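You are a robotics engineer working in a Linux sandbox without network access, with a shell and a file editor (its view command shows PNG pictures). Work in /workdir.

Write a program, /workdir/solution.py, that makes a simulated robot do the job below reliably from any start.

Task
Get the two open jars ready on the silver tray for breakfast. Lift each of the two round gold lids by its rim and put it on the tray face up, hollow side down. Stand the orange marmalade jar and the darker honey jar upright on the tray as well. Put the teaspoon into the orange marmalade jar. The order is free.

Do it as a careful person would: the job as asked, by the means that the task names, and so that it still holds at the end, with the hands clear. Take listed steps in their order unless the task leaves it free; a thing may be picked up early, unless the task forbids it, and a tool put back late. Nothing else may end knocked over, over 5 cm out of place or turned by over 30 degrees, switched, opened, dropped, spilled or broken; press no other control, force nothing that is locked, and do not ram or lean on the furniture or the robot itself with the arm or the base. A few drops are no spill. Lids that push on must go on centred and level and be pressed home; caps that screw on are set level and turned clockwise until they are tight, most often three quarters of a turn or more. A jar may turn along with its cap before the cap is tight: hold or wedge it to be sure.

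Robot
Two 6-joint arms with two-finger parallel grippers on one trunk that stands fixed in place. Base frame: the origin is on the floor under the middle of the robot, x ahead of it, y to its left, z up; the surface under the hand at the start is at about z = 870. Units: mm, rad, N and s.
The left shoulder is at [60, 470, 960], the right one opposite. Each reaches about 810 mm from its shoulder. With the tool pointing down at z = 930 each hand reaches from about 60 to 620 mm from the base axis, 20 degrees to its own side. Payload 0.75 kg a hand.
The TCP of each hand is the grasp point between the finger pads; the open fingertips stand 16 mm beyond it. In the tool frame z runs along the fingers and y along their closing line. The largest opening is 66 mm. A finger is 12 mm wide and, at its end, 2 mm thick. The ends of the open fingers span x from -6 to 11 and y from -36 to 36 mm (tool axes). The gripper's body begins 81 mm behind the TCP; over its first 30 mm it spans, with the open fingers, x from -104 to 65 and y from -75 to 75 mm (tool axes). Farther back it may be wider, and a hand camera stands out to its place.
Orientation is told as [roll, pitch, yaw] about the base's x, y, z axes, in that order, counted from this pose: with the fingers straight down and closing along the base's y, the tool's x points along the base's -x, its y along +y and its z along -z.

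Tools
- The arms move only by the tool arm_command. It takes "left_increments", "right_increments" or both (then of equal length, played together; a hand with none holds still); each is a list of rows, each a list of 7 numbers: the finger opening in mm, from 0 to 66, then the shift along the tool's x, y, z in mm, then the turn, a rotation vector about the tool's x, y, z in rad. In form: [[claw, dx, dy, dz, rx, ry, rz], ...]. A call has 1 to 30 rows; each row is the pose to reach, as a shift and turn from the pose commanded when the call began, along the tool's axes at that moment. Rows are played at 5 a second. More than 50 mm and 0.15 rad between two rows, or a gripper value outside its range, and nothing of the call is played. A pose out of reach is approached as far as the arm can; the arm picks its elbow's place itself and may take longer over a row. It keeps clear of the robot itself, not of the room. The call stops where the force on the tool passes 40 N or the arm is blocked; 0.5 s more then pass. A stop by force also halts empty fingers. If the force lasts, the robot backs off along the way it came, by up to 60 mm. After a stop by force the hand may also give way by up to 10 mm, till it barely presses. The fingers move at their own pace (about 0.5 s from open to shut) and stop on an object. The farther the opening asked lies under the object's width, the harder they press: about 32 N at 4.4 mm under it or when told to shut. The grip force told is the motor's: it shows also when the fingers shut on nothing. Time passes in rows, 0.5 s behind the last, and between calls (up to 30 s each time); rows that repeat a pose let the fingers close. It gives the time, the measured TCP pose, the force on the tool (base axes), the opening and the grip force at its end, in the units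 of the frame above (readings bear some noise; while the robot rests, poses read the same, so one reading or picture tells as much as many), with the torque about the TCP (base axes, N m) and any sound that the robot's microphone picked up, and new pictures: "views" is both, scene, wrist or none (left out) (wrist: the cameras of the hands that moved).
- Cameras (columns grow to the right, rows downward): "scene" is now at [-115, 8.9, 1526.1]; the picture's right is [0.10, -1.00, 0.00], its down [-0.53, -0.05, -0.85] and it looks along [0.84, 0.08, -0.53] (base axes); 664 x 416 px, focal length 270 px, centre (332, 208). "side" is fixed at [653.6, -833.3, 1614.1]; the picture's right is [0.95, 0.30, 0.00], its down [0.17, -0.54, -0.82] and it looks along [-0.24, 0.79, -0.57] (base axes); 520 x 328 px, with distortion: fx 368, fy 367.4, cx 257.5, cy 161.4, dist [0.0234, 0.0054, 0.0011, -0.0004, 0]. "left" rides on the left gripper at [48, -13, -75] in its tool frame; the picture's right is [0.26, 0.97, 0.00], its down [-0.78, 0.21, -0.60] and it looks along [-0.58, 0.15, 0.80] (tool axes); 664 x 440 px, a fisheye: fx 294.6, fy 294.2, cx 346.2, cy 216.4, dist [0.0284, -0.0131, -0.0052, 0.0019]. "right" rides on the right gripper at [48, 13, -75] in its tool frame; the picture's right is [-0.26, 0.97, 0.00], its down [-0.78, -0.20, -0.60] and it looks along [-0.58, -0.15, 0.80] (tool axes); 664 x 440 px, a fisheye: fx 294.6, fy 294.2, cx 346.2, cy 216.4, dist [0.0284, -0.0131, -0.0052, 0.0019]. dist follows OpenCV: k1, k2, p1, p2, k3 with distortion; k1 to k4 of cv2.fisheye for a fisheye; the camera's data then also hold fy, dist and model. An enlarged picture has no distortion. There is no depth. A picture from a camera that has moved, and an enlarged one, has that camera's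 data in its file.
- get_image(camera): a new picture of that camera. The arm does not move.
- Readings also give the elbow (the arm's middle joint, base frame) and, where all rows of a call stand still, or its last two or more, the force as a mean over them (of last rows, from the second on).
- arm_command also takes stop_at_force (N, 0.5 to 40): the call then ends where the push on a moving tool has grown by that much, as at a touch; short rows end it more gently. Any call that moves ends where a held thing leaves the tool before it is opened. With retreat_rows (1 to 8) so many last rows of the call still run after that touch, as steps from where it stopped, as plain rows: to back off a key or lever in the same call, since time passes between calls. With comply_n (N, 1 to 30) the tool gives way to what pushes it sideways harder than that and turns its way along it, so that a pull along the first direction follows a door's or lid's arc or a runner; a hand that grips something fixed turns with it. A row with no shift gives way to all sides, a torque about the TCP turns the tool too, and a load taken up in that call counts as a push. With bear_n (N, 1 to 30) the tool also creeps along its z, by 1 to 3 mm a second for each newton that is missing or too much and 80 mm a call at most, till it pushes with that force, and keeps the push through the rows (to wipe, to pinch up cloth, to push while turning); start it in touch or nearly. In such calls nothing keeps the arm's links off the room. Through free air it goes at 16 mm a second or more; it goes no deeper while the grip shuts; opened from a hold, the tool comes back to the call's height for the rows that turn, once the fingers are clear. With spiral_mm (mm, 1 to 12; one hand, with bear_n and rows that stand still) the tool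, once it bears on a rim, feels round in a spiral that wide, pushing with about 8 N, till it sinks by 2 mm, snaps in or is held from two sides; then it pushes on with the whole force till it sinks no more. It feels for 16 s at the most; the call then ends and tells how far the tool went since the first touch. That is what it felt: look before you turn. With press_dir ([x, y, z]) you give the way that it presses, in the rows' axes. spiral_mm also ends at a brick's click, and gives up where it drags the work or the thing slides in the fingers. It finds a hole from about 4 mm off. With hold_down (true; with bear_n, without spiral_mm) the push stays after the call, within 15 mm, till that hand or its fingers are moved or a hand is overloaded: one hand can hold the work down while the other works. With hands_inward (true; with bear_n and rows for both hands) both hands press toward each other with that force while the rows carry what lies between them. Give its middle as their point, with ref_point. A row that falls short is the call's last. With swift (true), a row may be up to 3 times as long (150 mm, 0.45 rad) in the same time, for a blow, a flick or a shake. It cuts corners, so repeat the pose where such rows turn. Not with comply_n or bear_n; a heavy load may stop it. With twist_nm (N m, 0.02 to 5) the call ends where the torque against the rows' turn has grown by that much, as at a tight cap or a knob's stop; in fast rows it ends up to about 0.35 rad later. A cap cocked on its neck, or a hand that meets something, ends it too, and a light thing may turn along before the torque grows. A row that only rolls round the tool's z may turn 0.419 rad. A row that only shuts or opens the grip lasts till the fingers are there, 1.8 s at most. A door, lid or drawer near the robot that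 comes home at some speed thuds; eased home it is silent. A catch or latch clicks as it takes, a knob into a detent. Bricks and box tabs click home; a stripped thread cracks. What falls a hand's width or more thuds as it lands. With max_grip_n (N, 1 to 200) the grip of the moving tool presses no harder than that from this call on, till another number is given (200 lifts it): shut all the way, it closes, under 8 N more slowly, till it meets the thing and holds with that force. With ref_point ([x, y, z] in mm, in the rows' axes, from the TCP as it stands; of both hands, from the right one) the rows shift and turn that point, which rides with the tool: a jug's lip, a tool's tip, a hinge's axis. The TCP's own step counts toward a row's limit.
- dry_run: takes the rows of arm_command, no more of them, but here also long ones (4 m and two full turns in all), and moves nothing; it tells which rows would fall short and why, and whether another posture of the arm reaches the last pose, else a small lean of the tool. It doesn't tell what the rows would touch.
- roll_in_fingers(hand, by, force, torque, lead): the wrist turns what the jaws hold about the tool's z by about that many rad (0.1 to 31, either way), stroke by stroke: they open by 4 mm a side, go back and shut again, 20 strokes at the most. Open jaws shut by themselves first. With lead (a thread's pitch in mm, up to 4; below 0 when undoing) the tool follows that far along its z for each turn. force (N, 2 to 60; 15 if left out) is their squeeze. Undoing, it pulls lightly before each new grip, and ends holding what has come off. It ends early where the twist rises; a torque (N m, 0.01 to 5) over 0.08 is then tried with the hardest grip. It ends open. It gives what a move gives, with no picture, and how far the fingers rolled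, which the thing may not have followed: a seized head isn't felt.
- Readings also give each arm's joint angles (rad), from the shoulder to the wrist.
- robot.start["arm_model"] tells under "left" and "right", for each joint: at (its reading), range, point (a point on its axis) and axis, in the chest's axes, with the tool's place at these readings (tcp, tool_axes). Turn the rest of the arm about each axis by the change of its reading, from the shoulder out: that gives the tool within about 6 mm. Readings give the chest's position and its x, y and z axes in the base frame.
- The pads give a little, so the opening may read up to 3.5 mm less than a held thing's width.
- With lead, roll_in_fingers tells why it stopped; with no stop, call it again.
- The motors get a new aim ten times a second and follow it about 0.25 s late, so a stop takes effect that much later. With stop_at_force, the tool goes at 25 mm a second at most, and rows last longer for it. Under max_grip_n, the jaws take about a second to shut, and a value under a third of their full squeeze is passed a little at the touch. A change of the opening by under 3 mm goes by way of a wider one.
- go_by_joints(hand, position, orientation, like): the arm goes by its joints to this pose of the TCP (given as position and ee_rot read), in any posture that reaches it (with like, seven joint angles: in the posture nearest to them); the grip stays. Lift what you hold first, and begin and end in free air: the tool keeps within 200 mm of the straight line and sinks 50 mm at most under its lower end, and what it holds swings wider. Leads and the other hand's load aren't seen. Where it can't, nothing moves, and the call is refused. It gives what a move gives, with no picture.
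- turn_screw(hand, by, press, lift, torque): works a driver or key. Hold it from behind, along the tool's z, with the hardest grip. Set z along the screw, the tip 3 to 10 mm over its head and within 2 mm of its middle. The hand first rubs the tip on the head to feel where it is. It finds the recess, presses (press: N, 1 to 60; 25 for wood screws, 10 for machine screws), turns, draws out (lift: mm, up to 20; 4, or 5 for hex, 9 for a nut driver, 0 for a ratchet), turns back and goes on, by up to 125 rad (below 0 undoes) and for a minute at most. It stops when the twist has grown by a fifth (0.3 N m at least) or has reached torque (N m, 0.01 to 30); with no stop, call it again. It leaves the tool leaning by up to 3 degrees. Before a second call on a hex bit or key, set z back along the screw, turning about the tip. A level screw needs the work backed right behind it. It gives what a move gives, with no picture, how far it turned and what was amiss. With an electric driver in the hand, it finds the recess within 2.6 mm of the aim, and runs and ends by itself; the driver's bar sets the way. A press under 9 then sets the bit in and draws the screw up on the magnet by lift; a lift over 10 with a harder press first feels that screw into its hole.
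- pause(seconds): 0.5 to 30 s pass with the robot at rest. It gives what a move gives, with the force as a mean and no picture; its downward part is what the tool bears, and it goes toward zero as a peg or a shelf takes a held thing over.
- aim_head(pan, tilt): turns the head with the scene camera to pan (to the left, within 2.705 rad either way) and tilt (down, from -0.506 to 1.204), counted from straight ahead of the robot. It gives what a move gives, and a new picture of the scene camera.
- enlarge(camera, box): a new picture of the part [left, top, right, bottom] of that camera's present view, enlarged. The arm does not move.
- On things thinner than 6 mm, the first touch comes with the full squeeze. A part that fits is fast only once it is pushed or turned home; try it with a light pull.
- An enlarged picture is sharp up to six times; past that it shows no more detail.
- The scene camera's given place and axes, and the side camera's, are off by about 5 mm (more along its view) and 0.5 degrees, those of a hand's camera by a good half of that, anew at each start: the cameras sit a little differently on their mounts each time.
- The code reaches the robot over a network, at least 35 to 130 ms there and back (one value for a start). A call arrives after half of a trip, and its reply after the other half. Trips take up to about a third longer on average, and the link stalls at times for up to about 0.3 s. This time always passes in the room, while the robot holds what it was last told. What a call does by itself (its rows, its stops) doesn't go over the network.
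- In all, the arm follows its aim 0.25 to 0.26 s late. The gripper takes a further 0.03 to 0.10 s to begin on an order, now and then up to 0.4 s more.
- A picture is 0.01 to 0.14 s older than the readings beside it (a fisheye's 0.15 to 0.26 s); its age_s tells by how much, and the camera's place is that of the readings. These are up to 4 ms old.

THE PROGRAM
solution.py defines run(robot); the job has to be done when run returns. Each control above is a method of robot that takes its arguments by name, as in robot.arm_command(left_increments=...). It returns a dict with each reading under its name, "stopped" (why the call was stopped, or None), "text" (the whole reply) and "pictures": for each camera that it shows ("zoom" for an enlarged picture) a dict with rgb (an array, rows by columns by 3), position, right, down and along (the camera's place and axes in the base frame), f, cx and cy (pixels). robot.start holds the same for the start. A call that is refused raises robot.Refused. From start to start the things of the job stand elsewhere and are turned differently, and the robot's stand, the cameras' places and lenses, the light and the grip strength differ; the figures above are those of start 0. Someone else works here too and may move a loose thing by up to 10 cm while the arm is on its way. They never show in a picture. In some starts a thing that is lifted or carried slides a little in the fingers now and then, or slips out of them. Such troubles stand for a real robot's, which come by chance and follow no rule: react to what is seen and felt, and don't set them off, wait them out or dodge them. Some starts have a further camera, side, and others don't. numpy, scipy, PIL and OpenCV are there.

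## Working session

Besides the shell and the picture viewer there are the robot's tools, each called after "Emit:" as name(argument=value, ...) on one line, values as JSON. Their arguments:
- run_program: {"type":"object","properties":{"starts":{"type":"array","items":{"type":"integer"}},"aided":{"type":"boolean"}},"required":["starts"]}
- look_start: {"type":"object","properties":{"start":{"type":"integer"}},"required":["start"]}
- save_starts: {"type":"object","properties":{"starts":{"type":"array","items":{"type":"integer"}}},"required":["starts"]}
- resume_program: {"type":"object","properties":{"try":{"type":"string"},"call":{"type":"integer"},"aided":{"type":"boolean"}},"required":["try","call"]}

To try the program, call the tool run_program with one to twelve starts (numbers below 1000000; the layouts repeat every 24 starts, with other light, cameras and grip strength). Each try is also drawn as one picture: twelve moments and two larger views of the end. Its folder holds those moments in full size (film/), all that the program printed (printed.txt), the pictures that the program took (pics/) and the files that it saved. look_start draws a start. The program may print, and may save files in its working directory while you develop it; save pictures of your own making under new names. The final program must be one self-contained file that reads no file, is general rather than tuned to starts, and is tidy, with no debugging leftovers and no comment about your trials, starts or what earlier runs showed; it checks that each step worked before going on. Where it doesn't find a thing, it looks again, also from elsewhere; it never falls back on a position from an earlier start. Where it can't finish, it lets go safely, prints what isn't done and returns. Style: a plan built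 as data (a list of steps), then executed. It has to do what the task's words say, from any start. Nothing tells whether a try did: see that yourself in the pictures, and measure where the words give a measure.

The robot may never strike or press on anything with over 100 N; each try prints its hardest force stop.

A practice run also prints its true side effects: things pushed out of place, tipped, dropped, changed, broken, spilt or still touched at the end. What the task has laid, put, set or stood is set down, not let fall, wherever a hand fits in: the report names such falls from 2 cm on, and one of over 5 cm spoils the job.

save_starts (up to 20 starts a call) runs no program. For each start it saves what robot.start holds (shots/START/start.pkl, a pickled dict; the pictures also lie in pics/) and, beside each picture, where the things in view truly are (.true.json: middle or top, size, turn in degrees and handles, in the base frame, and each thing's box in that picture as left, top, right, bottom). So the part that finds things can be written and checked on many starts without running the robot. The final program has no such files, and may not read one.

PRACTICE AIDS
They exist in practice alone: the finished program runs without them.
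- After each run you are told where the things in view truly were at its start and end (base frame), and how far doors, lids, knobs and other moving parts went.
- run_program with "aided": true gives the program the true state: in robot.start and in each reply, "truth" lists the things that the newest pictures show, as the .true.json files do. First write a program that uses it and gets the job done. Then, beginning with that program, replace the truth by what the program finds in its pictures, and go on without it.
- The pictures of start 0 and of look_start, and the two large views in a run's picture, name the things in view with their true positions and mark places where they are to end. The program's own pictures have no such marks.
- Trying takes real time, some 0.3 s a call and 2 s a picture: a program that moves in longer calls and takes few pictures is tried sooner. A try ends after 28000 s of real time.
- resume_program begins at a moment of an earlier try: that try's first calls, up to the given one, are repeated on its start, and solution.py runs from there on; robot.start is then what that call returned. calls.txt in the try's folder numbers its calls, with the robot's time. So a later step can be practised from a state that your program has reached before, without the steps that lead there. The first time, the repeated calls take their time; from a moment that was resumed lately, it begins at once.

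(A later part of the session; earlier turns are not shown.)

```bash
cd /workdir && cat src/a_head.py src/b_arm.py src/g_hand.py
```

```text
"""Breakfast tray: two lids and two open jars go onto the tray, the teaspoon into the marmalade.

The head camera surveys the counter, a plan (a list of steps) is made from what it shows, and
the steps are carried out one by one. Each grasp is steered by the hand's own camera. After
each step the counter is surveyed again, and the plan is made anew if anything is amiss.
Units are mm and rad, in the base frame unless the tool frame is named.
"""
import contextlib
import copy
import itertools
import re
from dataclasses import dataclass, replace

import cv2
import numpy as np
from scipy.spatial.transform import Rotation

TABLE = 870.0
AHEAD, LEFT, UP = np.eye(3)
HANDS = ("left", "right")
OPEN, NARROW = 66.0, 24.0


class Trouble(Exception):
    """A step did not work out; the counter has to be looked at again."""


class Stopped(Trouble):
    """The robot broke off a move."""


# ---------------------------------------------------------------- geometry

def unit(v):
    return v / np.maximum(np.linalg.norm(v, axis=-1, keepdims=True), 1e-9)


def wrap(angle):
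    return (angle + np.pi) % (2 * np.pi) - np.pi


def turn(vector):
    return Rotation.from_rotvec(vector).as_matrix()


def turn_of(matrix):
    return Rotation.from_matrix(matrix).as_rotvec()


def about_y(angle):
    c, s = np.cos(angle), np.sin(angle)
    return np.array([[c, 0, s], [0, 1, 0], [-s, 0, c]])


def about_z(angle):
    c, s = np.cos(angle), np.sin(angle)
    return np.array([[c, -s, 0], [s, c, 0], [0, 0, 1]])


def heading(vector):
    return np.arctan2(vector[..., 1], vector[..., 0])


def level(angle):
    """The horizontal unit vector with that heading."""
    return np.stack([np.cos(angle), np.sin(angle), np.zeros_like(angle, float)], axis=-1)


def apart(a, b):
    """Horizontal distance."""
    return np.hypot(a[..., 0] - b[..., 0], a[..., 1] - b[..., 1])


@dataclass(frozen=True, eq=False)
class Pose:
    at: np.ndarray
    axes: np.ndarray

    def place(self, points):
        """From this frame to the base frame."""
        return self.at + np.asarray(points, float) @ self.axes.T

    def local(self, points):
        """From the base frame to this frame."""
        return (np.asarray(points, float) - self.at) @ self.axes

    def times(self, inner):
        return Pose(self.place(inner.at), self.axes @ inner.axes)

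    def holding(self, outer):
        """The other pose as seen from this frame."""
        return Pose(self.local(outer.at), self.axes.T @ outer.axes)

    def inverse(self):
        return Pose(-self.at @ self.axes, self.axes.T)

    def shifted(self, by):
        return Pose(self.at + by, self.axes)

    def turned(self, vector, pivot):
        matrix = turn(vector)
        return Pose(pivot + matrix @ (self.at - pivot), matrix @ self.axes)

    def toward(self, other, part):
        rotation = turn(part * turn_of(other.axes @ self.axes.T))
        return Pose(self.at + part * (other.at - self.at), rotation @ self.axes)

    def gap(self, other):
        """Distance and angle to the other pose."""
        return np.linalg.norm(other.at - self.at), np.linalg.norm(turn_of(other.axes @ self.axes.T))


def upright(at, yaw=0.0):
    return Pose(np.array(at, float), about_z(yaw))


# ---------------------------------------------------------------- arm kinematics

FINGERS_DOWN = np.diag([-1.0, 1.0, -1.0])
SHOULDER = {"left": np.array([60.0, 470.0, 960.0]), "right": np.array([60.0, -470.0, 960.0])}
UPPER_ARM, UPPER_BEND = np.hypot(300.0, 60.0), np.arctan2(60.0, 300.0)
FOREARM, HAND_LENGTH = 300.0, 200.0
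WRIST = -HAND_LENGTH * UP
# The wrist is told by its sideways bend, its bend in the arm's plane and its twist.
JOINT_LOW = np.array([-3.054, -1.815, UPPER_BEND + 0.05, -1.5, -1.832, -3.054])
JOINT_HIGH = np.array([3.054, 1.221, 3.106, 1.5, 2.199, 3.054])


def tool_axes(yaw, pitch, twist=0.0):
    """Fingers leaning by pitch from straight down toward the heading yaw; untwisted, they close level."""
    return about_z(yaw) @ about_y(-pitch) @ FINGERS_DOWN @ about_z(twist)


def bearing(hand, point):
    return heading(point - SHOULDER[hand])


def within_reach(hand, pose):
    """The pose, drawn toward the shoulder if the arm would be stretched."""
    wrist = pose.place(WRIST) - SHOULDER[hand]
    excess = np.hypot(*wrist[:2]) - np.sqrt(585.0 ** 2 - wrist[2] ** 2)
    return pose.shifted(-max(excess, 0) * level(heading(wrist)))


def skeleton(hand, joints):
    """Elbow, wrist and tool pose at these joint angles."""
    swing = about_z(joints[0])
    elbow = SHOULDER[hand] + UPPER_ARM * (swing @ about_y(joints[1] + UPPER_BEND))[:, 2]
    forearm = swing @ about_y(joints[1] + joints[2])
    wrist = elbow + FOREARM * forearm[:, 2]
    axes = forearm @ turn([joints[3], joints[4], 0]) @ about_z(joints[5])
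    return elbow, wrist, Pose(wrist + HAND_LENGTH * axes[:, 2], axes)


def joints_for(hand, pose):
    """Joint angles for a tool pose, elbow up; stretched out if it is too far."""
    wrist = pose.place(WRIST) - SHOULDER[hand]
    bend = np.arccos(np.clip((wrist @ wrist - UPPER_ARM ** 2 - FOREARM ** 2) / (2 * UPPER_ARM * FOREARM), -1, 1))
    lean = np.arctan2(np.hypot(wrist[0], wrist[1]), wrist[2])
    shoulder = lean - np.arctan2(FOREARM * np.sin(bend), UPPER_ARM + FOREARM * np.cos(bend)) - UPPER_BEND
    swing, elbow = heading(wrist), bend + UPPER_BEND
    rest = (about_z(swing) @ about_y(shoulder + elbow)).T @ pose.axes
    wrist_bend = unit(np.cross(UP, rest[:, 2])) * np.arctan2(np.hypot(*rest[:2, 2]), rest[2, 2])
    return np.array([swing, shoulder, elbow, *wrist_bend[:2], heading((turn(-wrist_bend) @ rest)[:, 0])])


def levers(joints):
    """How far the upper arm, the forearm and the hand each reach out, in m."""
    return np.array([UPPER_ARM, FOREARM, HAND_LENGTH]) / 1000 * np.sin(np.cumsum(joints[[1, 2, 4]]) + [UPPER_BEND, 0, 0])


def lag(joints, way, load):
    """How far weight and friction keep the soft joints from their command; load counts in jars."""
    upper, fore, tool = levers(joints)
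    own = np.array([0, upper + 0.6 * fore + 0.2 * tool, fore + 0.33 * tool, 0, tool, 0])
    borne = np.array([0, upper + fore + tool, fore + tool, 0, tool, 0]) * load
    sag = own * [0, 68, 21, 0, 18, 0] + borne * [0, 23, 16, 0, 60, 0]
    friction = [2.8, 7.5, 3, 0, 4, 1.5] + own * [0, 31, 10, 0, 0, 0] + borne * [0, 8, 3, 0, 0, 0]
    return (sag - way * friction) / 1000


def playable(joints):
    """The joints within their ranges; a nearly straight wrist is kept in the arm's plane, or it would have to flip."""
    joints = np.clip(joints, JOINT_LOW, JOINT_HIGH)
    if abs(joints[3]) < 0.06:
        bend = max(abs(joints[4]), 0.015)
        joints[3:5] = np.clip(joints[3], -0.1 * bend, 0.1 * bend), np.copysign(bend, joints[4])
    return joints


def overtaxed(hand, pose):
    """Whether the shoulder is too weak to draw in a jar that is held there."""
    return levers(joints_for(hand, pose)) @ [1.15, 0.75, 0.35] > 0.492


def raised(hand, pose, height):
    """The pose that the elbow alone reaches at that height over this one."""
    joints = joints_for(hand, pose)
    slant = joints[1] + joints[2]
    outward = FOREARM * (np.sqrt(1 - (np.cos(slant) + height / FOREARM) ** 2) - np.sin(slant))
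    return pose.shifted(height * UP + outward * level(joints[0]))


def resting(hand, outward):
    """A pose high over the counter's front edge, with the arm swung outward by that angle."""
    return skeleton(hand, np.array([outward if hand == "left" else -outward, -0.28, 1.53, 0, 1.89, 0]))[2]


def eased(length):
    """Parts of a way of that many strides, starting and ending gently."""
    count = int(np.ceil(1.5 * max(length, 0.1)))
    parts = np.arange(1, count + 1) / count
    return parts * parts * (3 - 2 * parts)


def between(hand, start, goal, part):
    """That part of the way from one point to others, going round the shoulder."""
    shoulder = SHOULDER[hand]
    angle, radius, height = (first + part * (last - first) for first, last in (
        (bearing(hand, start), bearing(hand, goal)), (apart(start, shoulder), apart(goal, shoulder)),
        (start[2] - shoulder[2], goal[..., 2] - shoulder[2])))
    return shoulder + radius[..., None] * level(angle) + height[..., None] * UP


def glided(hand, start, goal, stride):
    """Poses along the way round the shoulder; the tool turns along with the arm's plane."""
    distance, angle = start.gap(goal)
    first, last = (Pose(pose.at, about_z(-bearing(hand, pose.at)) @ pose.axes) for pose in (start, goal))
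    ways = [(between(hand, start.at, goal.at, part), first.toward(last, part).axes)
            for part in eased(max(distance / stride, angle / 0.1))]
    return [Pose(at, about_z(bearing(hand, at)) @ axes) for at, axes in ways]


def swung(hand, start, goal, stride):
    """Poses along the way on which every joint turns evenly."""
    first, last = joints_for(hand, start), joints_for(hand, goal)
    distance, angle = start.gap(goal)
    length = max(distance / stride, max(np.abs(last - first).max(), angle) / 0.12)
    return [skeleton(hand, first + part * (last - first))[2] for part in eased(length)]


class Arm:
    """Moves one hand by its readings and makes up for the lag of its joints."""

    LEAST_TURN = np.array([0.001, 0.002, 0.002, 0.0, 0.004, 0.003])

    def __init__(self, robot, hand):
        self.robot, self.hand = robot, hand
        self.note(robot.start)
        self.aim = self.pose
        self.opening, self.load = OPEN, 0.0

    def note(self, reply):
        hand = self.hand
        axes = Rotation.from_euler("xyz", reply[hand + "_ee_rot"]).as_matrix() @ FINGERS_DOWN
        self.pose = Pose(np.array(reply[hand + "_position"], float), axes)
        self.width = reply[hand + "_gripper_width"]
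        self.joints = joints_for(hand, self.pose)

    def play(self, aims):
        """Sends the aims as rows, as many calls as it takes."""
        dense, last = [], self.aim
        for aim in aims:
            distance, angle = last.gap(aim)
            count = int(max(distance / 48, angle / 0.145)) + 1
            dense += [last.toward(aim, (k + 1) / count) for k in range(count)]
            last = aim
        for first in range(0, len(dense), 30):
            part = dense[first:first + 30]
            steps = [self.aim.holding(aim) for aim in part]
            rows = [[float(v) for v in (self.opening, *s.at, *turn_of(s.axes))] for s in steps]
            self.end_move(self.robot.arm_command(**{self.hand + "_increments": rows}), part)

    def end_move(self, reply, aims):
        """Keeps track of the pose that the robot takes as commanded, also where it broke off."""
        self.note(reply)
        aims = [self.aim, *aims]
        self.aim = aims[-1]
        short = re.search(r"out of reach.*?row (\d+).*?short by ([\d.]+) mm", reply["text"])
        if reply["stopped"]:
            self.aim = skeleton(self.hand, self.joints - lag(self.joints, 0, 0))[2]
            raise Stopped(f"the {self.hand} arm was stopped: {reply['stopped']}")
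        if short:
            before, missed = aims[int(short[1]) - 1:][:2]
            self.aim = missed.toward(before, min(float(short[2]) / (missed.gap(before)[0] + 1e-3), 1))
            raise Stopped(f"the {self.hand} arm fell short of its goal")

    def follow(self, poses):
        """Goes through the poses, each joint led by its lag."""
        reached, way, aims = self.joints, np.zeros(6), []
        for pose in poses:
            wanted = joints_for(self.hand, pose)
            moves = (np.abs(wanted - reached) > self.LEAST_TURN) | (np.sign(wanted - reached) == way)
            way = np.where(moves, np.sign(wanted - reached), way)
            reached = np.where(moves, wanted, reached)
            aims.append(skeleton(self.hand, playable(reached - lag(reached, way, self.load)))[2])
        self.play(aims + aims[-1:])

    def go(self, goal, stride=25.0):
        self.follow(glided(self.hand, self.pose, goal, stride))

    def swing(self, goal, stride=40.0):
        self.follow(swung(self.hand, self.pose, goal, stride))

    def rise(self, goal, stride):
        """Goes up or down to the goal; with a load to its height by the elbow alone, for the shoulder is weak."""
        if not self.load:
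            return self.go(goal, stride)
        start = Pose(self.pose.at, goal.axes)
        heights = eased(abs(goal.at[2] - start.at[2]) / stride) * (goal.at[2] - start.at[2])
        self.follow([raised(self.hand, start, height) for height in heights])

    def grip(self, opening):
        self.opening = opening
        self.play([self.aim] * 4)

    def touch_down(self, pose, leeway):
        """Sinks from that pose, by up to leeway, till the arm follows no further."""
        heights = [np.inf, self.pose.at[2]]
        for depth in np.arange(4.0, leeway + 1, 4.0):
            try:
                self.rise(pose.shifted(-depth * UP), 4.0)
            except Stopped:
                break
            heights.append(self.pose.at[2])
            if heights[-3] - heights[-1] < 2.5:
                break
        else:
            raise Trouble(f"the {self.hand} hand felt nothing under it")
        LOG('  touch', np.array(heights[1:]) - pose.at[2])
        self.load = 0.0
        self.relax()

    def relax(self):
        """Aims at where the arm is, so that it neither presses nor springs when it lets go."""
        self.follow([self.pose])

    def park(self):
        """Goes out of the head's view, to a pose that is commanded outright."""
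        aim = resting(self.hand, 0.5)
        if self.aim.gap(aim)[0] < 0.01:
            return
        if self.pose.gap(aim)[0] > 60:
            self.swing(aim)
        orientation = Rotation.from_matrix(aim.axes @ FINGERS_DOWN).as_euler("xyz")
        self.end_move(self.robot.go_by_joints(hand=self.hand, position=aim.at.tolist(), orientation=orientation.tolist(),
                                              like=[-0.5, -0.28, 0, 1.53, 0, 1.89, 0]), [aim])


# ---------------------------------------------------------------- a hand with its camera

class Hand(Arm):
    """An arm and its camera. What the camera shows is told in the frame of the arm's own readings."""

    def __init__(self, robot, hand):
        super().__init__(robot, hand)
        self.mount, self.mount_support = None, 0.0
        self.look(robot.start)

    def look(self, reply=None):
        view = View((reply or self.robot.get_image(camera=self.hand))["pictures"][self.hand])
        view.pose = self.pose.holding(view.pose)
        if self.opening == OPEN and self.mount_support < 0.99:
            self.find_mount(view)
        view.pose = self.pose.times(self.mount or view.pose)
        return view

    def find_mount(self, view):
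        """Works out where the camera truly sits from where it sees the fingertips."""
        mask, outline, tool = finger_mask(view), finger_outline(OPEN), upright((0, 0, 0))
        start = seek(view, mask, outline, tool, grid((AHEAD, 10, 1), (LEFT, 10, 1), (UP, 9, 3)), 2)[0]
        found = fit(view, mask, outline, start, tool, view.pose.at, [3, 3, 3, 0.005, 0.005, 0.005], 5)
        if found.support > max(self.mount_support, 0.9):
            self.mount, self.mount_support = found.pose.holding(view.pose), found.support

    def look_around(self):
        """Views of the counter from three places high over its front edge."""
        views = []
        for outward in (0.0, -0.4, -0.8):
            self.swing(resting(self.hand, outward))
            views.append(self.look())
        self.park()
        return views

    def sight(self, name, expected, span):
        """The pose of a round thing that is expected within span of that pose."""
        kind, view = KINDS[name], self.look()
        colours = balanced(view, expected.at)
        mask = outline_mask(view, colours, kind, expected.at)
        view.usable = view.usable * silhouette(view, expected.place(380 * level(np.arange(0, 6.3, 0.05))), 0)
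        toward = level(heading(expected.at - view.pose.at))
        shifts = grid((toward, span, 3), (np.cross(UP, toward), span + 9, 3), (UP, min(span, 21), 3))
        start = seek(view, mask, kind.shape.outline, expected, shifts, 3)[0]
        spread = np.repeat([10, 0.06], 3) * min(span / 18, 1)
        found = fit(view, mask, kind.shape.outline, start, expected, self.pose.at, spread, 8, 1.0 * kind.glass)
        core = view.pixels(found.pose.place(kind.shape.core))[None]
        cover = sample(np.maximum(kind.colour(colours), 0.3 * tinged(colours)), core).sum() / max(sample(view.usable, core).sum(), 1)
        LOG('sight', name, view, found, cover, self, expected)
        if found.support < (0.4 if span < 18 else 0.55 if cover > 0.6 * kind.cover else 0.8):
            raise Trouble(f"the {self.hand} hand does not see the {name} where it was")
        return found.pose

    def sight_spoon(self, expected, span, rise):
        """The pose of the spoon on the counter, expected within span and rise of that pose."""
        view = self.look()
        mask = steel_mask(balanced(view, expected.at))
        shifts = grid((AHEAD, span, 3), (LEFT, span, 3), (UP, rise, 6))
        pose = match(view, blurred(mask, 2.5), SPOON_PATTERN, spun(expected, 0.12, 0.06), shifts)[0]
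        shifts = grid((AHEAD, 4, 1), (LEFT, 4, 1), (UP, min(rise, 4), 2))
        pose, score = match(view, blurred(mask, 1.2), SPOON_PATTERN, spun(pose, 0.045, 0.015), shifts)
        LOG('spoon', view, pose, score, self, expected)
        if score < 0.3:
            raise Trouble(f"the {self.hand} hand does not see the teaspoon where it was")
        return pose

    def sight_held_spoon(self, step, empty):
        """The spoon in the tool frame; empty is the view from the same pose without it.

        A narrow grip tells that the handle has turned on its edge; then it cannot droop, and the fingers hide it.
        """
        if self.width < 4:
            return spoon_in_hand(step, -0.04)
        view = self.look()
        mask = blurred((2 * changed(empty, view, 3) - 0.4) * past_fingers(empty), 1.0)
        found = []
        for droop in np.radians(np.arange(-3, 22, 1.5)):
            pose = self.pose.times(spoon_in_hand(step, droop))
            pose, score = match(view, mask, SPOON_PATTERN, [pose], grid((pose.axes[:, 0], 15, 3), (pose.axes[:, 1], 2, 1)))
            found.append((score - 0.5 * abs(droop - 0.03), self.pose.holding(pose)))
        score, held = max(found, key=lambda pair: pair[0])
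        LOG('pair', empty, view, self, held, score)
        if score < 0.35:
            raise Trouble(f"the {self.hand} hand does not see how it holds the teaspoon")
        return held

    def check_marmalade_below(self, empty, jar):
        """The marmalade has to show between the fingers; empty is a view that tells where they hide it."""
        view = self.look()
        surface = jar.place(22 * level(np.arange(0, 6.3, 0.4)) + 72 * UP)
        region = silhouette(view, surface, 0) * past_fingers(empty) * view.usable
        share = ((tinged(balanced(view, jar.at)) * region).sum() + 100) / (region.sum() + 100)
        LOG('below', view, surface, share, region.sum())
        if share < 0.25:
            raise Trouble("the marmalade jar is not under the teaspoon")

    def holds(self, name):
        least, most = (0.8, 14) if name == SPOON else (46, 63.5)
        return self.opening == 0 and least < self.width < most

    def check_hold(self, name):
        if not self.holds(name):
            raise Trouble(f"the {name} is not in the {self.hand} hand")
```

```bash
cd /workdir && cat src/c_view.py src/d_shapes.py src/e_find.py
```

```text
# ---------------------------------------------------------------- pictures

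class View:
    """A picture together with the camera that took it."""

    def __init__(self, picture, pose=None):
        self.rgb = picture["rgb"].astype(np.float32)
        self.size = np.array(self.rgb.shape[1::-1])
        self.focal = np.array([picture["f"], picture.get("fy", picture["f"])])
        self.middle = np.array([picture["cx"], picture["cy"]])
        self.model, self.dist = picture.get("model"), picture.get("dist")
        axes = np.stack([picture["right"], picture["down"], picture["along"]], axis=1)
        self.pose = pose or Pose(np.array(picture["position"], float), Rotation.from_matrix(axes).as_matrix())
        self.usable = np.ones(self.rgb.shape[:2], np.float32)
        if self.model == "fisheye":
            self.usable = cv2.erode((self.rgb.max(axis=2) > 8).astype(np.float32), np.ones((5, 5)))

    def pixels(self, points):
        seen = self.pose.local(points)
        off = np.maximum(np.hypot(seen[..., 0], seen[..., 1]), 1e-9)
        angle = np.minimum(np.arctan2(off, seen[..., 2]), 1.45)
        if self.model == "fisheye":
            radius = angle * np.polyval([*self.dist[::-1], 1.0], angle ** 2)
        else:
            radius = np.tan(angle)
            if self.model == "radial":
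                radius = radius * np.polyval([*self.dist[1::-1], 1.0], np.minimum(radius, 1.5) ** 2)
        return self.middle + self.focal * seen[..., :2] * (radius / off)[..., None]

    def scale(self, point):
        """Pixels per mm at that point."""
        return self.focal[0] / np.linalg.norm(point - self.pose.at)

    def shows(self, point, margin=0):
        pixel = self.pixels(point)
        return bool(np.all(pixel >= margin) and np.all(pixel < self.size - margin))


def sample(image, pixels):
    """Values at pixels (rows x columns x 2); zero outside the picture."""
    return cv2.remap(image, pixels.astype(np.float32), None, cv2.INTER_LINEAR)


def blurred(image, sigma):
    return cv2.GaussianBlur(image, (0, 0), sigma)


def slopes(image):
    return cv2.Sobel(image, cv2.CV_32F, 1, 0, scale=0.125), cv2.Sobel(image, cv2.CV_32F, 0, 1, scale=0.125)


def disc(radius):
    return cv2.getStructuringElement(cv2.MORPH_ELLIPSE, (2 * int(radius) + 1,) * 2)


def closed(mask, radius):
    return cv2.morphologyEx(mask, cv2.MORPH_CLOSE, disc(radius))


def ramp(values, low, high):
    return np.clip((values - low) / (high - low), 0, 1).astype(np.float32)


def in_picture(view, points, outward):
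    """Pixels of outline points and the outline's normals there."""
    pixels = view.pixels(points)
    return pixels, unit(view.pixels(points + 0.2 * outward) - pixels)


def seek(view, mask, outline, pose, shifts, blur):
    """Of the shifted poses, the one whose outline lies best on the mask's edge, with its score."""
    points, outward = outline(pose, view.pose.at)
    normals = in_picture(view, points, outward)[1]
    slope_x, slope_y = (s * view.usable for s in slopes(blurred(mask, blur)))
    pixels = view.pixels(points + shifts[:, None])
    fall = -(sample(slope_x, pixels) * normals[:, 0] + sample(slope_y, pixels) * normals[:, 1])
    scores = fall.mean(axis=1) * blur * 2.5
    return pose.shifted(shifts[scores.argmax()]), scores.max()


def match(view, mask, pattern, poses, shifts):
    """Of the poses, each with all the shifts, the one whose pattern agrees best with the mask, with its score."""
    points, weights = pattern
    scores = np.array([sample(mask, view.pixels(pose.place(points) + shifts[:, None])) @ weights for pose in poses])
    which, shift = np.unravel_index(scores.argmax(), scores.shape)
    return poses[which].shifted(shifts[shift]), scores.max()


@dataclass
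class Fit:
    pose: Pose
    support: float      # the part of the visible outline that lies on an edge
    visible: float      # the part of the outline that the picture shows


def fit(view, mask, outline, start, expected, pivot, spread, reach=6.0, swell=0.0):
    """Moves a rigid outline from start onto the mask's edge.

    spread holds the standard deviations of its shift and its turn about pivot from the expected
    pose; reach and swell (by how much the mask is wider than the thing) are in pixels.
    """
    pose, spread = start, np.maximum(np.asarray(spread, float), 1e-5)
    for width in (reach / 2, reach / 3, reach / 5, 0.9, 0.7):
        width = max(width, 0.7)
        points, outward = outline(pose, view.pose.at)
        pixels, normals = in_picture(view, points, outward)
        motions = [np.broadcast_to(axis, points.shape) for axis in np.eye(3)]
        motions += [np.cross(axis, points - pivot) for axis in np.eye(3)]
        jacobian = np.stack([((view.pixels(points + 1e-3 * m) - pixels) * normals).sum(1) * 1e3 for m in motions], 1)
        offsets = np.arange(-np.ceil(3.5 * width), np.ceil(3.5 * width) + 0.1, 0.5)
        probes = pixels[:, None] + (offsets + swell)[:, None] * normals[:, None]
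        usable = sample(view.usable, probes).min(axis=1) > 0.99
        fall = np.maximum(-np.gradient(sample(mask, probes), axis=1), 0) * usable[:, None]
        rotation = turn_of(pose.axes @ expected.axes.T)
        so_far = np.r_[pose.at - expected.turned(rotation, pivot).at, rotation]
        step, weight = np.zeros(6), np.zeros(len(points))
        for _ in range(6):
            near = fall * np.exp(-0.5 * ((offsets - (jacobian @ step)[:, None]) / width) ** 2)
            total = near.sum(axis=1) + 1e-6
            wanted, weight = near @ offsets / total, total / (total + 0.3)
            weighted = jacobian.T * weight * (30 / len(points) / width ** 2)
            step = np.linalg.solve(weighted @ jacobian + np.diag(spread ** -2), weighted @ wanted - so_far / spread ** 2)
        pose = pose.turned(step[3:], pivot).shifted(step[:3])
    return Fit(pose, float((weight > 0.35).sum() / max(usable.sum(), 1)), float(usable.mean()))


def grid(*spans):
    """All shifts on a grid; each span is (direction, half length, step)."""
    lines = [np.outer(np.arange(-np.floor(half / step), np.floor(half / step) + 1) * step, way) for way, half, step in spans]
    return np.array([sum(parts) for parts in itertools.product(*lines)])


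def curve_outline(points, tangents, eye):
    """Outline of a curve that runs anticlockwise round a thing as seen from eye."""
    return points, unit(np.cross(tangents, eye - points))


# ---------------------------------------------------------------- the shapes of things

def along(line, spacing):
    """Evenly spaced points on a polyline."""
    lengths = np.r_[0, np.cumsum(np.linalg.norm(np.diff(line, axis=0), axis=1))]
    places = np.arange(spacing / 2, lengths[-1], spacing)
    return np.stack([np.interp(places, lengths, column) for column in line.T], axis=1)


class Round:
    """A solid of revolution, given by (radius, height) from its foot to its top."""

    def __init__(self, profile):
        self.profile = np.array([(0, profile[0][1]), *profile, (0, profile[-1][1])], float)
        self.radius, self.height = self.profile.max(axis=0)
        self.rings = np.vstack([along(self.profile[1:-1], 2.0), profile])
        core = grid((AHEAD, 0.6 * self.radius, 0.3 * self.radius), (LEFT, 0.6 * self.radius, 0.6 * self.radius))
        self.core = np.vstack([core + UP * part * self.height for part in (0.2, 0.45, 0.7)])

    def outline(self, pose, eye):
        seen_from = pose.local(eye)
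        low, high = self.profile[:-1], self.profile[1:]
        outward, upward = (high - low)[:, 1], (low - high)[:, 0]
        facing = outward * low[:, 0] + upward * (low[:, 1] - seen_from[2])
        grazing = np.arccos(np.clip(facing / np.maximum(outward * np.hypot(*seen_from[:2]), 1e-6), -1, 1))
        path = np.vstack([np.linspace((*corner, a), (*corner, b), 16)
                          for corner, a, b in zip(high, grazing, grazing[1:])])
        radius, height, angle = path.T
        half = np.stack([radius * np.cos(angle), radius * np.sin(angle), height], axis=1)
        line = along(np.vstack([half, half[::-1] * [1, -1, 1]]), 2.0) @ about_z(heading(seen_from)).T
        rays = line - seen_from
        crossing = (self.rings[:, 1] - seen_from[2]) / np.where(np.abs(rays[:, 2:]) < 1e-3, 1e-3, rays[:, 2:])
        off_axis = np.linalg.norm(seen_from[:2] + crossing[..., None] * rays[:, None, :2], axis=2)
        free = (off_axis > self.rings[:, 0] - 0.3).all(axis=1)
        tangents = np.roll(line, -1, axis=0) - np.roll(line, 1, axis=0)
        return curve_outline(pose.place(line[free]), tangents[free] @ pose.axes.T, eye)


def spoon_pattern():
    """Points on the teaspoon (weights above 0) and round it (below 0); x runs toward the bowl."""
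    way, half, height = np.array([(-70, 3, 2), (-66, 4.7, 2), (-35, 4, 2), (-15, 3.3, 5), (5, 2.7, 9), (18, 2.6, 11),
                                  (28, 9.5, 10), (43, 14.5, 9), (58, 12.3, 10), (70, 2, 11)]).T
    x = np.arange(-68.0, 69.0, 4.0)
    half, z = np.interp(x, way, half), np.interp(x, way, height)
    on = np.vstack([np.stack([x, part * half, z], axis=1) for part in (-0.7, 0, 0.7)])
    beside = np.vstack([np.stack([x, side * (half + 6), z], axis=1) for side in (-1, 1)])
    beyond = np.array([(side * end, y, 6.5 + 4.5 * side) for side in (-1, 1) for end in (74, 77, 80) for y in (-3, 3)])
    off = np.vstack([beside, beyond])
    return np.vstack([on, off]), np.r_[np.full(len(on), 1 / len(on)), np.full(len(off), -1 / len(off))]


def tray_pattern():
    """Points on the tray's rim (weights above 0) and to both sides of it (below 0)."""
    corners = np.array([(1, 1), (-1, 1), (-1, -1), (1, -1), (1, 1)])
    rims = [along(np.c_[corners * (TRAY_HALF - inset), np.full(5, 3)], 20.0) for inset in (0, 12, 38, -24)]
    weights = [np.full(len(rim), sign * 0.5 / len(rim)) for rim, sign in zip(rims, (1, 1, -1, -1))]
    return np.vstack(rims), np.concatenate(weights)


TRAY_HALF, TRAY_HEIGHT, TRAY_WALL, TRAY_FLOOR = np.array([195.0, 135.0]), 18.0, 17.0, 4.0
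TRAY_PATTERN, SPOON_PATTERN = tray_pattern(), spoon_pattern()
NECK, BOWL, TIP = np.array([(20.0, 0, 9), (43, 0, 9), (70, 0, 11)])
CUP_SHAPE = Round([(27, 0), (39, 138)])
LID_SHAPE = Round([(28.9, 0), (28.9, 12), (28.3, 13.4), (27, 14)])
MARMALADE_SHAPE = Round([(31, 0), (34.5, 2), (36, 6), (36, 69), (34.5, 75), (28, 85), (29, 87), (27.4, 89.5),
                         (27.4, 95), (28, 97), (28, 100), (27, 103)])
HONEY_SHAPE = Round([(30, 0), (33.5, 2), (35, 6), (35, 62), (33.5, 68), (27, 78), (28.2, 80), (26.2, 82.5),
                     (26.2, 88), (26.8, 90), (26.8, 93), (26, 96)])
MARMALADE_FILLING = Round([(31, 3), (34.5, 7), (34.5, 70), (30, 79)])
HONEY_FILLING = Round([(30, 3), (33.5, 7), (33.5, 62), (30, 70)])


def finger_outline(opening):
    """The edges of the two fingertips as the hand's camera sees them."""
    edge = np.array([(11.3, 7.6, 0), (8.3, 0, 16), (-2.0, 0, 16), (-10.5, 2.1, -10)]) + (0, opening / 2, 0)
    parts = np.linspace(0.15, 0.85, 10)[:, None]
    points = np.vstack([a + parts * (b - a) for a, b in zip(edge, edge[1:])])
    tangents = np.repeat(np.diff(edge, axis=0), len(parts), axis=0)
    points, tangents = np.vstack([points, points * [1, -1, 1]]), np.vstack([tangents, tangents * [-1, 1, -1]])
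    return lambda pose, eye: curve_outline(pose.place(points), tangents @ pose.axes.T, eye)


# ---------------------------------------------------------------- telling things from the counter

def balanced(view, centre):
    """The picture with its colours divided by that of the counter around centre."""
    ring = grid(((1, 0, 0), 160, 10), ((0, 1, 0), 160, 10)) + (centre[0], centre[1], TABLE)
    colours = sample(view.rgb, view.pixels(ring)[None])[0]
    light = colours.mean(axis=1)
    plain = (light > 0.6 * np.percentile(light, 95)) & (np.ptp(colours, axis=1) < 0.4 * light)
    return view.rgb / (np.median(colours[plain], axis=0) if plain.any() else np.full(3, 140, np.float32))


def warmth(colours):
    """Near 0 for the counter and for steel, over 0.3 for gold, orange and red."""
    return (colours[..., 0] - colours[..., 2]) / (colours[..., 0] + colours[..., 2] + 0.12)


def edginess(colours):
    """Relative change of colour from pixel to pixel."""
    smooth = blurred(colours, 0.6)
    slope_x, slope_y = slopes(smooth)
    return np.sqrt((slope_x ** 2 + slope_y ** 2).mean(axis=2)) / (0.5 + 0.5 * smooth.mean(axis=2))


def yellowness(colours):
    """Of a warm colour: 0 for red, 1 for yellow."""
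    return (colours[..., 1] - colours[..., 2]) / np.maximum(colours[..., 0] - colours[..., 2], 0.02)


def tinged(colours):
    """Even under glare, a warm colour keeps a tinge."""
    return ramp(warmth(colours), 0.04, 0.1)


def gold(colours):
    return ramp(warmth(colours), 0.08, 0.32) * ramp(yellowness(colours), 0.45, 0.58)


def orange(colours):
    tint = ramp(-np.abs(yellowness(colours) - 0.35), -0.2, -0.13)
    return ramp(warmth(colours), 0.2, 0.35) * tint * ramp(colours[..., 0], 0.42, 0.58)


def amber(colours):
    return ramp(warmth(colours), 0.12, 0.25) * ramp(yellowness(colours), 0.3, 0.2) * ramp(colours[..., 0], 0.8, 0.6)


def scarlet(colours):
    return ramp(warmth(colours), 0.35, 0.55) * ramp(yellowness(colours), 0.22, 0.14)


def steel_mask(colours):
    """Cutlery mirrors the room in sharp, colourless streaks."""
    streaks = np.maximum(ramp(edginess(colours), 0.03, 0.16), ramp(colours.mean(axis=2), 1.2, 1.5))
    return closed(streaks, 2) * ramp(-warmth(colours), -0.3, -0.15)


def changed(before, after, slack):
    """What the later view shows that the earlier one does not, give or take slack pixels."""
    old, new = blurred(before.rgb, 1.0), blurred(after.rgb, 1.0)
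    old *= np.median((new + 1) / (old + 1), axis=(0, 1))
    excess = np.maximum(cv2.erode(old, disc(slack)) - new, new - cv2.dilate(old, disc(slack))).max(axis=2)
    return closed(ramp(excess / (old.mean(axis=2) + 30), 0.04, 0.15), slack + 1)


def finger_mask(view):
    grey = view.rgb.mean(axis=2)
    return ramp(-grey / np.percentile(grey[60:200, 220:460], 75), -0.95, -0.2)


def past_fingers(view):
    """The part of the picture that the fingers leave free."""
    fingers = ramp(finger_mask(view), 0.6, 0.8) * ramp(-warmth(view.rgb / 255), -0.25, -0.15)
    return 1 - cv2.dilate(fingers, disc(2))


# ---------------------------------------------------------------- finding things

@dataclass(frozen=True, eq=False)
class Kind:
    """A kind of round thing: how it looks and how it is taken."""
    shape: Round
    colour: callable
    cover: float                # the least part of it that shows this colour
    filling: Round = None       # what a glass jar holds
    hold: tuple = (0.0, 0.0)    # the height at which it is gripped, and how far that lies beyond the TCP
    pitches: tuple = ()         # leans of the tool, in degrees, the best first
    approach: tuple = ()        # stations on the way in, as (back, up) from the grasp
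    lift: float = 0.0           # how high it is carried

    @property
    def glass(self):
        return self.filling is not None


LID_WAYS = (9.5, 11.0), (25, 35, 12, 45), ((120, 180), (34, 72), (14, 32), (7, 17)), 36.0
JAR_WAYS = (45, 55, 65, 35, 75), ((150, 120), (100, 60), (55, 30), (33, 18)), 40.0
LID = Kind(LID_SHAPE, gold, 0.65, None, *LID_WAYS)
MARMALADE = Kind(MARMALADE_SHAPE, orange, 0.35, MARMALADE_FILLING, (99.0, 6.0), *JAR_WAYS)
HONEY = Kind(HONEY_SHAPE, amber, 0.26, HONEY_FILLING, (92.0, 6.0), *JAR_WAYS)
CUP = Kind(CUP_SHAPE, scarlet, 0.7)

TRAY, MARMALADE_JAR, LIDS = "tray", "marmalade jar", ("first lid", "second lid")
SPOON, DIPPED_SPOON = "teaspoon", "teaspoon in the jar"
KINDS = {"cup": CUP, MARMALADE_JAR: MARMALADE, "honey jar": HONEY, **dict.fromkeys(LIDS, LID)}
TO_MOVE = tuple(name for name, kind in KINDS.items() if kind.pitches)
WORK_MIDDLE, WORK_HALF = np.array([600.0, 0.0, TABLE]), np.array([360.0, 780.0])


def silhouette(view, points, margin):
    """The part of the picture that these points span, widened by margin mm."""
    hull = cv2.convexHull(np.clip(view.pixels(points), -5000, 5000).round().astype(np.int32))
    region = cv2.fillConvexPoly(np.zeros(view.rgb.shape[:2], np.float32), hull, 1)
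    return cv2.dilate(region, disc(margin * view.scale(points.mean(axis=0))))


def outline_mask(view, colours, kind, at):
    """What has the colour of that kind; glass shows by its sharp edges."""
    if kind.glass:
        return closed(np.maximum(kind.colour(colours), ramp(edginess(colours), 0.02, 0.07)), np.clip(4 * view.scale(at), 2, 4))
    return closed(kind.colour(colours), np.clip(2 * view.scale(at), 1, 3))


def find_round(view, colours, kind):
    """Where a thing of that kind stands, or None. What is hidden counts for less than its colour would."""
    core = kind.shape.core
    tint = blurred(kind.colour(colours) * view.usable + 0.7 * kind.cover * (1 - view.usable), 0.8)
    places = grid((AHEAD, WORK_HALF[0], 8), (LEFT, WORK_HALF[1], 8))
    rough, cover = match(view, tint, (core, np.full(len(core), 1 / len(core))), [upright(WORK_MIDDLE)], places)
    DEBUG.append(round(float(cover),2))
    if cover < kind.cover:
        return None
    mask = closed(ramp(warmth(colours), 0.1, 0.25), 2) if kind.glass else outline_mask(view, colours, kind, rough.at)
    outline, toward = (kind.filling or kind.shape).outline, level(heading(rough.at - view.pose.at))
    shifts = grid((toward, 12 + 0.45 * kind.shape.height, 3), (np.cross(UP, toward), 24, 3))
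    pose = seek(view, mask, outline, rough, shifts, 1.5)[0]
    found = fit(view, mask, outline, pose, pose, pose.at, [8, 8, 0, 0, 0, 0], 4)
    DEBUG.append('/%.2f/%.1f'%(found.support,found.visible))
    return found.pose if kind is CUP or (found.visible > 0.5 and found.support > (0.35 if kind.glass else 0.5)) else None


def sweep(view, mask, pattern, cell, yaws):
    """Poses on the counter at which a flat pattern agrees with the mask, to within a cell, the best first."""
    points, weights = pattern
    x, y = (np.arange(-half, half + 1, cell) for half in WORK_HALF + 100)
    places = WORK_MIDDLE + np.stack([*np.meshgrid(x, y, indexing="ij"), np.zeros((len(x), len(y)))], axis=2)
    layout = sample(mask, view.pixels(places + points[:, 2].mean() * UP))
    half = int(np.linalg.norm(points, axis=1).max() / cell) + 2
    best, best_yaw = np.full(layout.shape, -1.0), np.zeros(layout.shape)
    for yaw in yaws:
        kernel = np.zeros((2 * half + 1,) * 2, np.float32)
        np.add.at(kernel, tuple((half + (points @ about_z(yaw).T)[:, :2] / cell).round().astype(int).T), weights)
        scores = cv2.filter2D(layout, -1, kernel, borderType=cv2.BORDER_CONSTANT)
        best_yaw[scores > best] = yaw
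        best = np.maximum(best, scores)
    while True:
        peak = np.unravel_index(best.argmax(), best.shape)
        yield upright(places[peak], best_yaw[peak])
        best[apart(places, places[peak]) < 80] = -1


def spun(pose, half, step):
    """The pose turned about its own upright by all angles on a grid."""
    return [pose.times(upright((0, 0, 0), angle)) for angle in np.arange(-half, half + step / 2, step)]


def find_tray(view, colours):
    edges = blurred(ramp(edginess(colours), 0.02, 0.08) * view.usable, max(3 * view.scale(WORK_MIDDLE), 0.7))
    rough = next(sweep(view, edges, TRAY_PATTERN, 6, np.radians(np.arange(0, 180, 3))))
    pose, score = match(view, edges, TRAY_PATTERN, spun(rough, 0.04, 0.008), grid((AHEAD, 8, 2), (LEFT, 8, 2)))
    DEBUG.append(round(float(score),2))
    return pose if score > (0.38 if view.model == "fisheye" else 0.3) else None


def is_spoon(view, colours, steel, pose):
    """Unlike an edge, the teaspoon has a wide bowl and an end, and the same light surface all round it."""
    def values(image, points):
        return sample(image, view.pixels(pose.place(points))[None])[0]

    bowl = values(steel, BOWL + grid((AHEAD, 10, 5), (LEFT, 10, 5))).mean()
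    goes_on = min(values(steel, (end, 0, 5) + grid((LEFT, 12, 2))).max() for end in (-88, 88))
    around = values(colours, SPOON_PATTERN[0][SPOON_PATTERN[1] < 0] * (1.08, 1.25, 1)).mean(axis=1)
    plain = (np.abs(around / max(np.median(around), 0.6) - 1) < 0.2).mean()
    DEBUG.append('%.2f/%.2f/%.2f'%(bowl,goes_on,plain))
    return bowl > 0.8 and goes_on < 0.72 and plain > 0.68


def spoons(view, mask, count):
    """That many poses, with their scores, at which the teaspoon might lie."""
    for rough in itertools.islice(sweep(view, mask, SPOON_PATTERN, 2.5, np.radians(np.arange(0, 360, 5))), count):
        poses = spun(rough, 0.09, 0.03) + spun(rough.times(upright((0, 0, 0), np.pi)), 0.09, 0.03)
        yield match(view, mask, SPOON_PATTERN, poses, grid((AHEAD, 10, 2), (LEFT, 10, 2)))


def find_free_spoon(view, colours, tray):
    """The teaspoon, if it lies by itself where the counter is seen steeply enough."""
    steel = blurred(steel_mask(colours), 0.7)
    circle = view.pose.at + (view.pose.at[2] - TABLE) * (1.7 * level(np.arange(0, 6.3, 0.1)) - UP)
    steep = silhouette(view, np.clip(circle, WORK_MIDDLE - [*(WORK_HALF + 40), 0], WORK_MIDDLE + [*WORK_HALF, 0]), 0)
    if tray:
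        corners = np.array([(1, 1, 0), (-1, 1, 0), (-1, -1, 0), (1, -1, 0)])
        outer, inner = (tray.place(corners * [*(TRAY_HALF - inset), 0] + 8 * UP) for inset in (-10, 26))
        steep *= 1 - silhouette(view, outer, 0) + silhouette(view, inner, 0)
    return next((pose for pose, score in spoons(view, steel * view.usable * steep, 8)
                 if score > 0.52 and is_spoon(view, colours, steel, pose)), None)


def find_fallen_spoon(view, colours, earlier):
    """The teaspoon wherever it lies, if it was not there in the earlier view."""
    pose, score = next(spoons(view, blurred(steel_mask(colours) * changed(earlier, view, 1) * view.usable, 0.7), 1))
    DEBUG.append('F%.2f'%score)
    return pose if score > 0.3 else None


def handle_shows(view, earlier, jar):
    """Whether a thin stick stands out of the jar that was not there in the earlier view."""
    news, toward = changed(earlier, view, 1), level(heading(jar.at - view.pose.at))
    across, heights = np.cross(UP, toward), np.arange(-8.0, 9.0, 2.0)[:, None]
    middles = jar.at + 132 * UP + grid((across, 36, 1.5), (toward, 30, 5))
    sticks = np.vstack([middles[:, None] + heights * (UP + lean * across) for lean in np.arange(-0.5, 0.6, 0.1)])
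    left, middle, right = (sample(news, view.pixels(sticks + side * across)) for side in (10, 0, -10))
    score = (middle - np.maximum(left, right)).mean(axis=1).max()
    DEBUG.append('H%.2f'%score)
    return score > 0.35


def search(view, before_dips):
    """The poses of the things that this view shows; before_dips are the head's views from before each dip."""
    colours, view, scene = balanced(view, WORK_MIDDLE), copy.copy(view), {}
    for name, kind in KINDS.items():
        scene[name] = find_round(view, colours, kind)
        if scene[name]:
            view.usable = view.usable * (1 - silhouette(view, kind.shape.outline(scene[name], view.pose.at)[0], 8))
    scene[TRAY] = find_tray(view, colours)
    scene[SPOON] = find_free_spoon(view, colours, scene[TRAY])
    earlier = [other for other in before_dips if other.pose.gap(view.pose)[1] < 0.005]
    if earlier and not scene[SPOON]:
        if scene[MARMALADE_JAR] and handle_shows(view, earlier[-1], scene[MARMALADE_JAR]):
            scene[DIPPED_SPOON] = scene[MARMALADE_JAR]
        else:
            scene[SPOON] = find_fallen_spoon(view, colours, earlier[0])
    return {name: pose for name, pose in scene.items() if pose}


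def alike(scene, other):
    """Whether the two scenes have the same things of the job in the same places."""
    names = (set(scene) | set(other)) & {TRAY, SPOON, *TO_MOVE}
    return all(name in scene and name in other and apart(scene[name].at, other[name].at) < 20 for name in names)


def named_like(seen, scene):
    """What was seen, with the two lids named as in the scene."""
    other = dict(zip(LIDS, LIDS[::-1]))
    swapped = {other.get(name, name): pose for name, pose in seen.items()}
    return max((seen, swapped), key=lambda one: sum(max(150 - apart(one[name].at, scene[name].at), 0)
                                                    for name in LIDS if name in one and name in scene))


def completed(scene, seen):
    """The scene plus what only another view has shown, set right by the nearest thing that both have."""
    seen = named_like(seen, scene)
    shared = [name for name in seen if name in scene and apart(seen[name].at, scene[name].at) < 80]
    added = {}
    for name in set(seen) - set(scene):
        mark = min(shared, key=lambda other: apart(seen[other].at, seen[name].at), default=None)
        added[name] = seen[name].shifted(scene[mark].at - seen[mark].at) if mark else seen[name]
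    return scene | added
```

```bash
cd /workdir && cat dev/stall.py dev/sum.py dev/sub.py dev/final.sh dev/sh2.py; ls runs 2>/dev/null | tail -3; ls
```

```text
import sys; exec(open('/workdir/dev/common.py').read()); import re
X=[]
for r in sorted(glob.glob('/workdir/runs/0[3-9]*_start*')):
    if not os.path.exists(r+'/log.txt'): continue
    L=open(r+'/log.txt').read().split('\n'); jar=False
    for i,l in enumerate(L):
        if 'STEP' in l: jar=' jar ' in l; st=l.split('STEP ')[1][:30]
        if jar and ('gripped err' in l or 'drawn err' in l): q=eval(re.search(r'q (\[.*\])',l)[1])
        if jar and 'lifted err' in l:
            q1=eval(re.search(r'q (\[.*\])',l)[1]); n=L[i+2]; m=levers(np.array(q))@[1.15,.75,.35]
            if 'carried err' in n:
                q2=eval(re.search(r'q (\[.*\])',n)[1]); X.append((m,r[14:].replace('_start',':'),st,'dq %.2f'%(q2[1]-q1[1]),re.search(r'err (\[.*?\])',n)[1]))
            elif 'left the tool' not in n: X.append((m,r[14:].replace('_start',':'),st,'STALL',n[10:60]))
X.sort(reverse=True); print(len(X))
for x in X[:44]: print('%.3f'%x[0],*x[1:])
print([('%.3f'%x[0],x[1]) for x in X[44:] if x[3]=='STALL'])
import sys,glob,re
for r in sorted(glob.glob('/workdir/runs/'+sys.argv[1]+'*'),key=lambda r:int(r.split('start')[1])):
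    L=open(r+'/log.txt').read().split('\n')
    steps=[l.split('STEP ')[1].split() for l in L if 'STEP' in l]
    print(r.split('/')[-1],'t',L[-2].split()[1] if L[-2].strip() else '?',' '.join(s[0][:3]+(s[2][0] if s[0]!='teaspoon' else s[1][0]).upper() for s in steps))
    for l in L:
        if re.search('TROUBLE|STOPPED|SOUND|Error|MOVED|NOTE',l): print('    ',l[:int(sys.argv[2]) if len(sys.argv)>2 else 150])
def sub(p,*pairs):
    p='/workdir/'+p; s=open(p).read()
    for a,b in zip(pairs[::2],pairs[1::2]):
        assert s.count(a)==1,(p,a,s.count(a))
        s=s.replace(a,b)
    open(p,'w').write(s)
cd /workdir; cat src/[a-z]_*.py | grep -v -E '^\s*(LOG\(|DEBUG\.)' > dev/final.py; python -c "import ast;ast.parse(open('/workdir/dev/final.py').read())"; grep -n -E 'LOG|DEBUG' dev/final.py; wc dev/final.py
import sys,glob
from PIL import Image
cols=int(sys.argv[1]); K=float(sys.argv[2]); fs=[]
for a in sys.argv[3:]:
    r,s,calls=a.split(':')
    fs+=['/workdir/runs/%s_start%s/v%03d.jpg'%(r,s,int(c)) for c in calls.split(',')]
w,h=int(664*K),int(440*K)
W=Image.new('RGB',(w*cols,h*((len(fs)+cols-1)//cols)))
for k,f in enumerate(fs): W.paste(Image.open(f).resize((w,h),Image.LANCZOS),(w*(k%cols),h*(k//cols)))
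W.save('/workdir/dev/m.png')
053_start130
053_start131
053_start132
dev
pics
runs
shots
solution.py
src
start0
```

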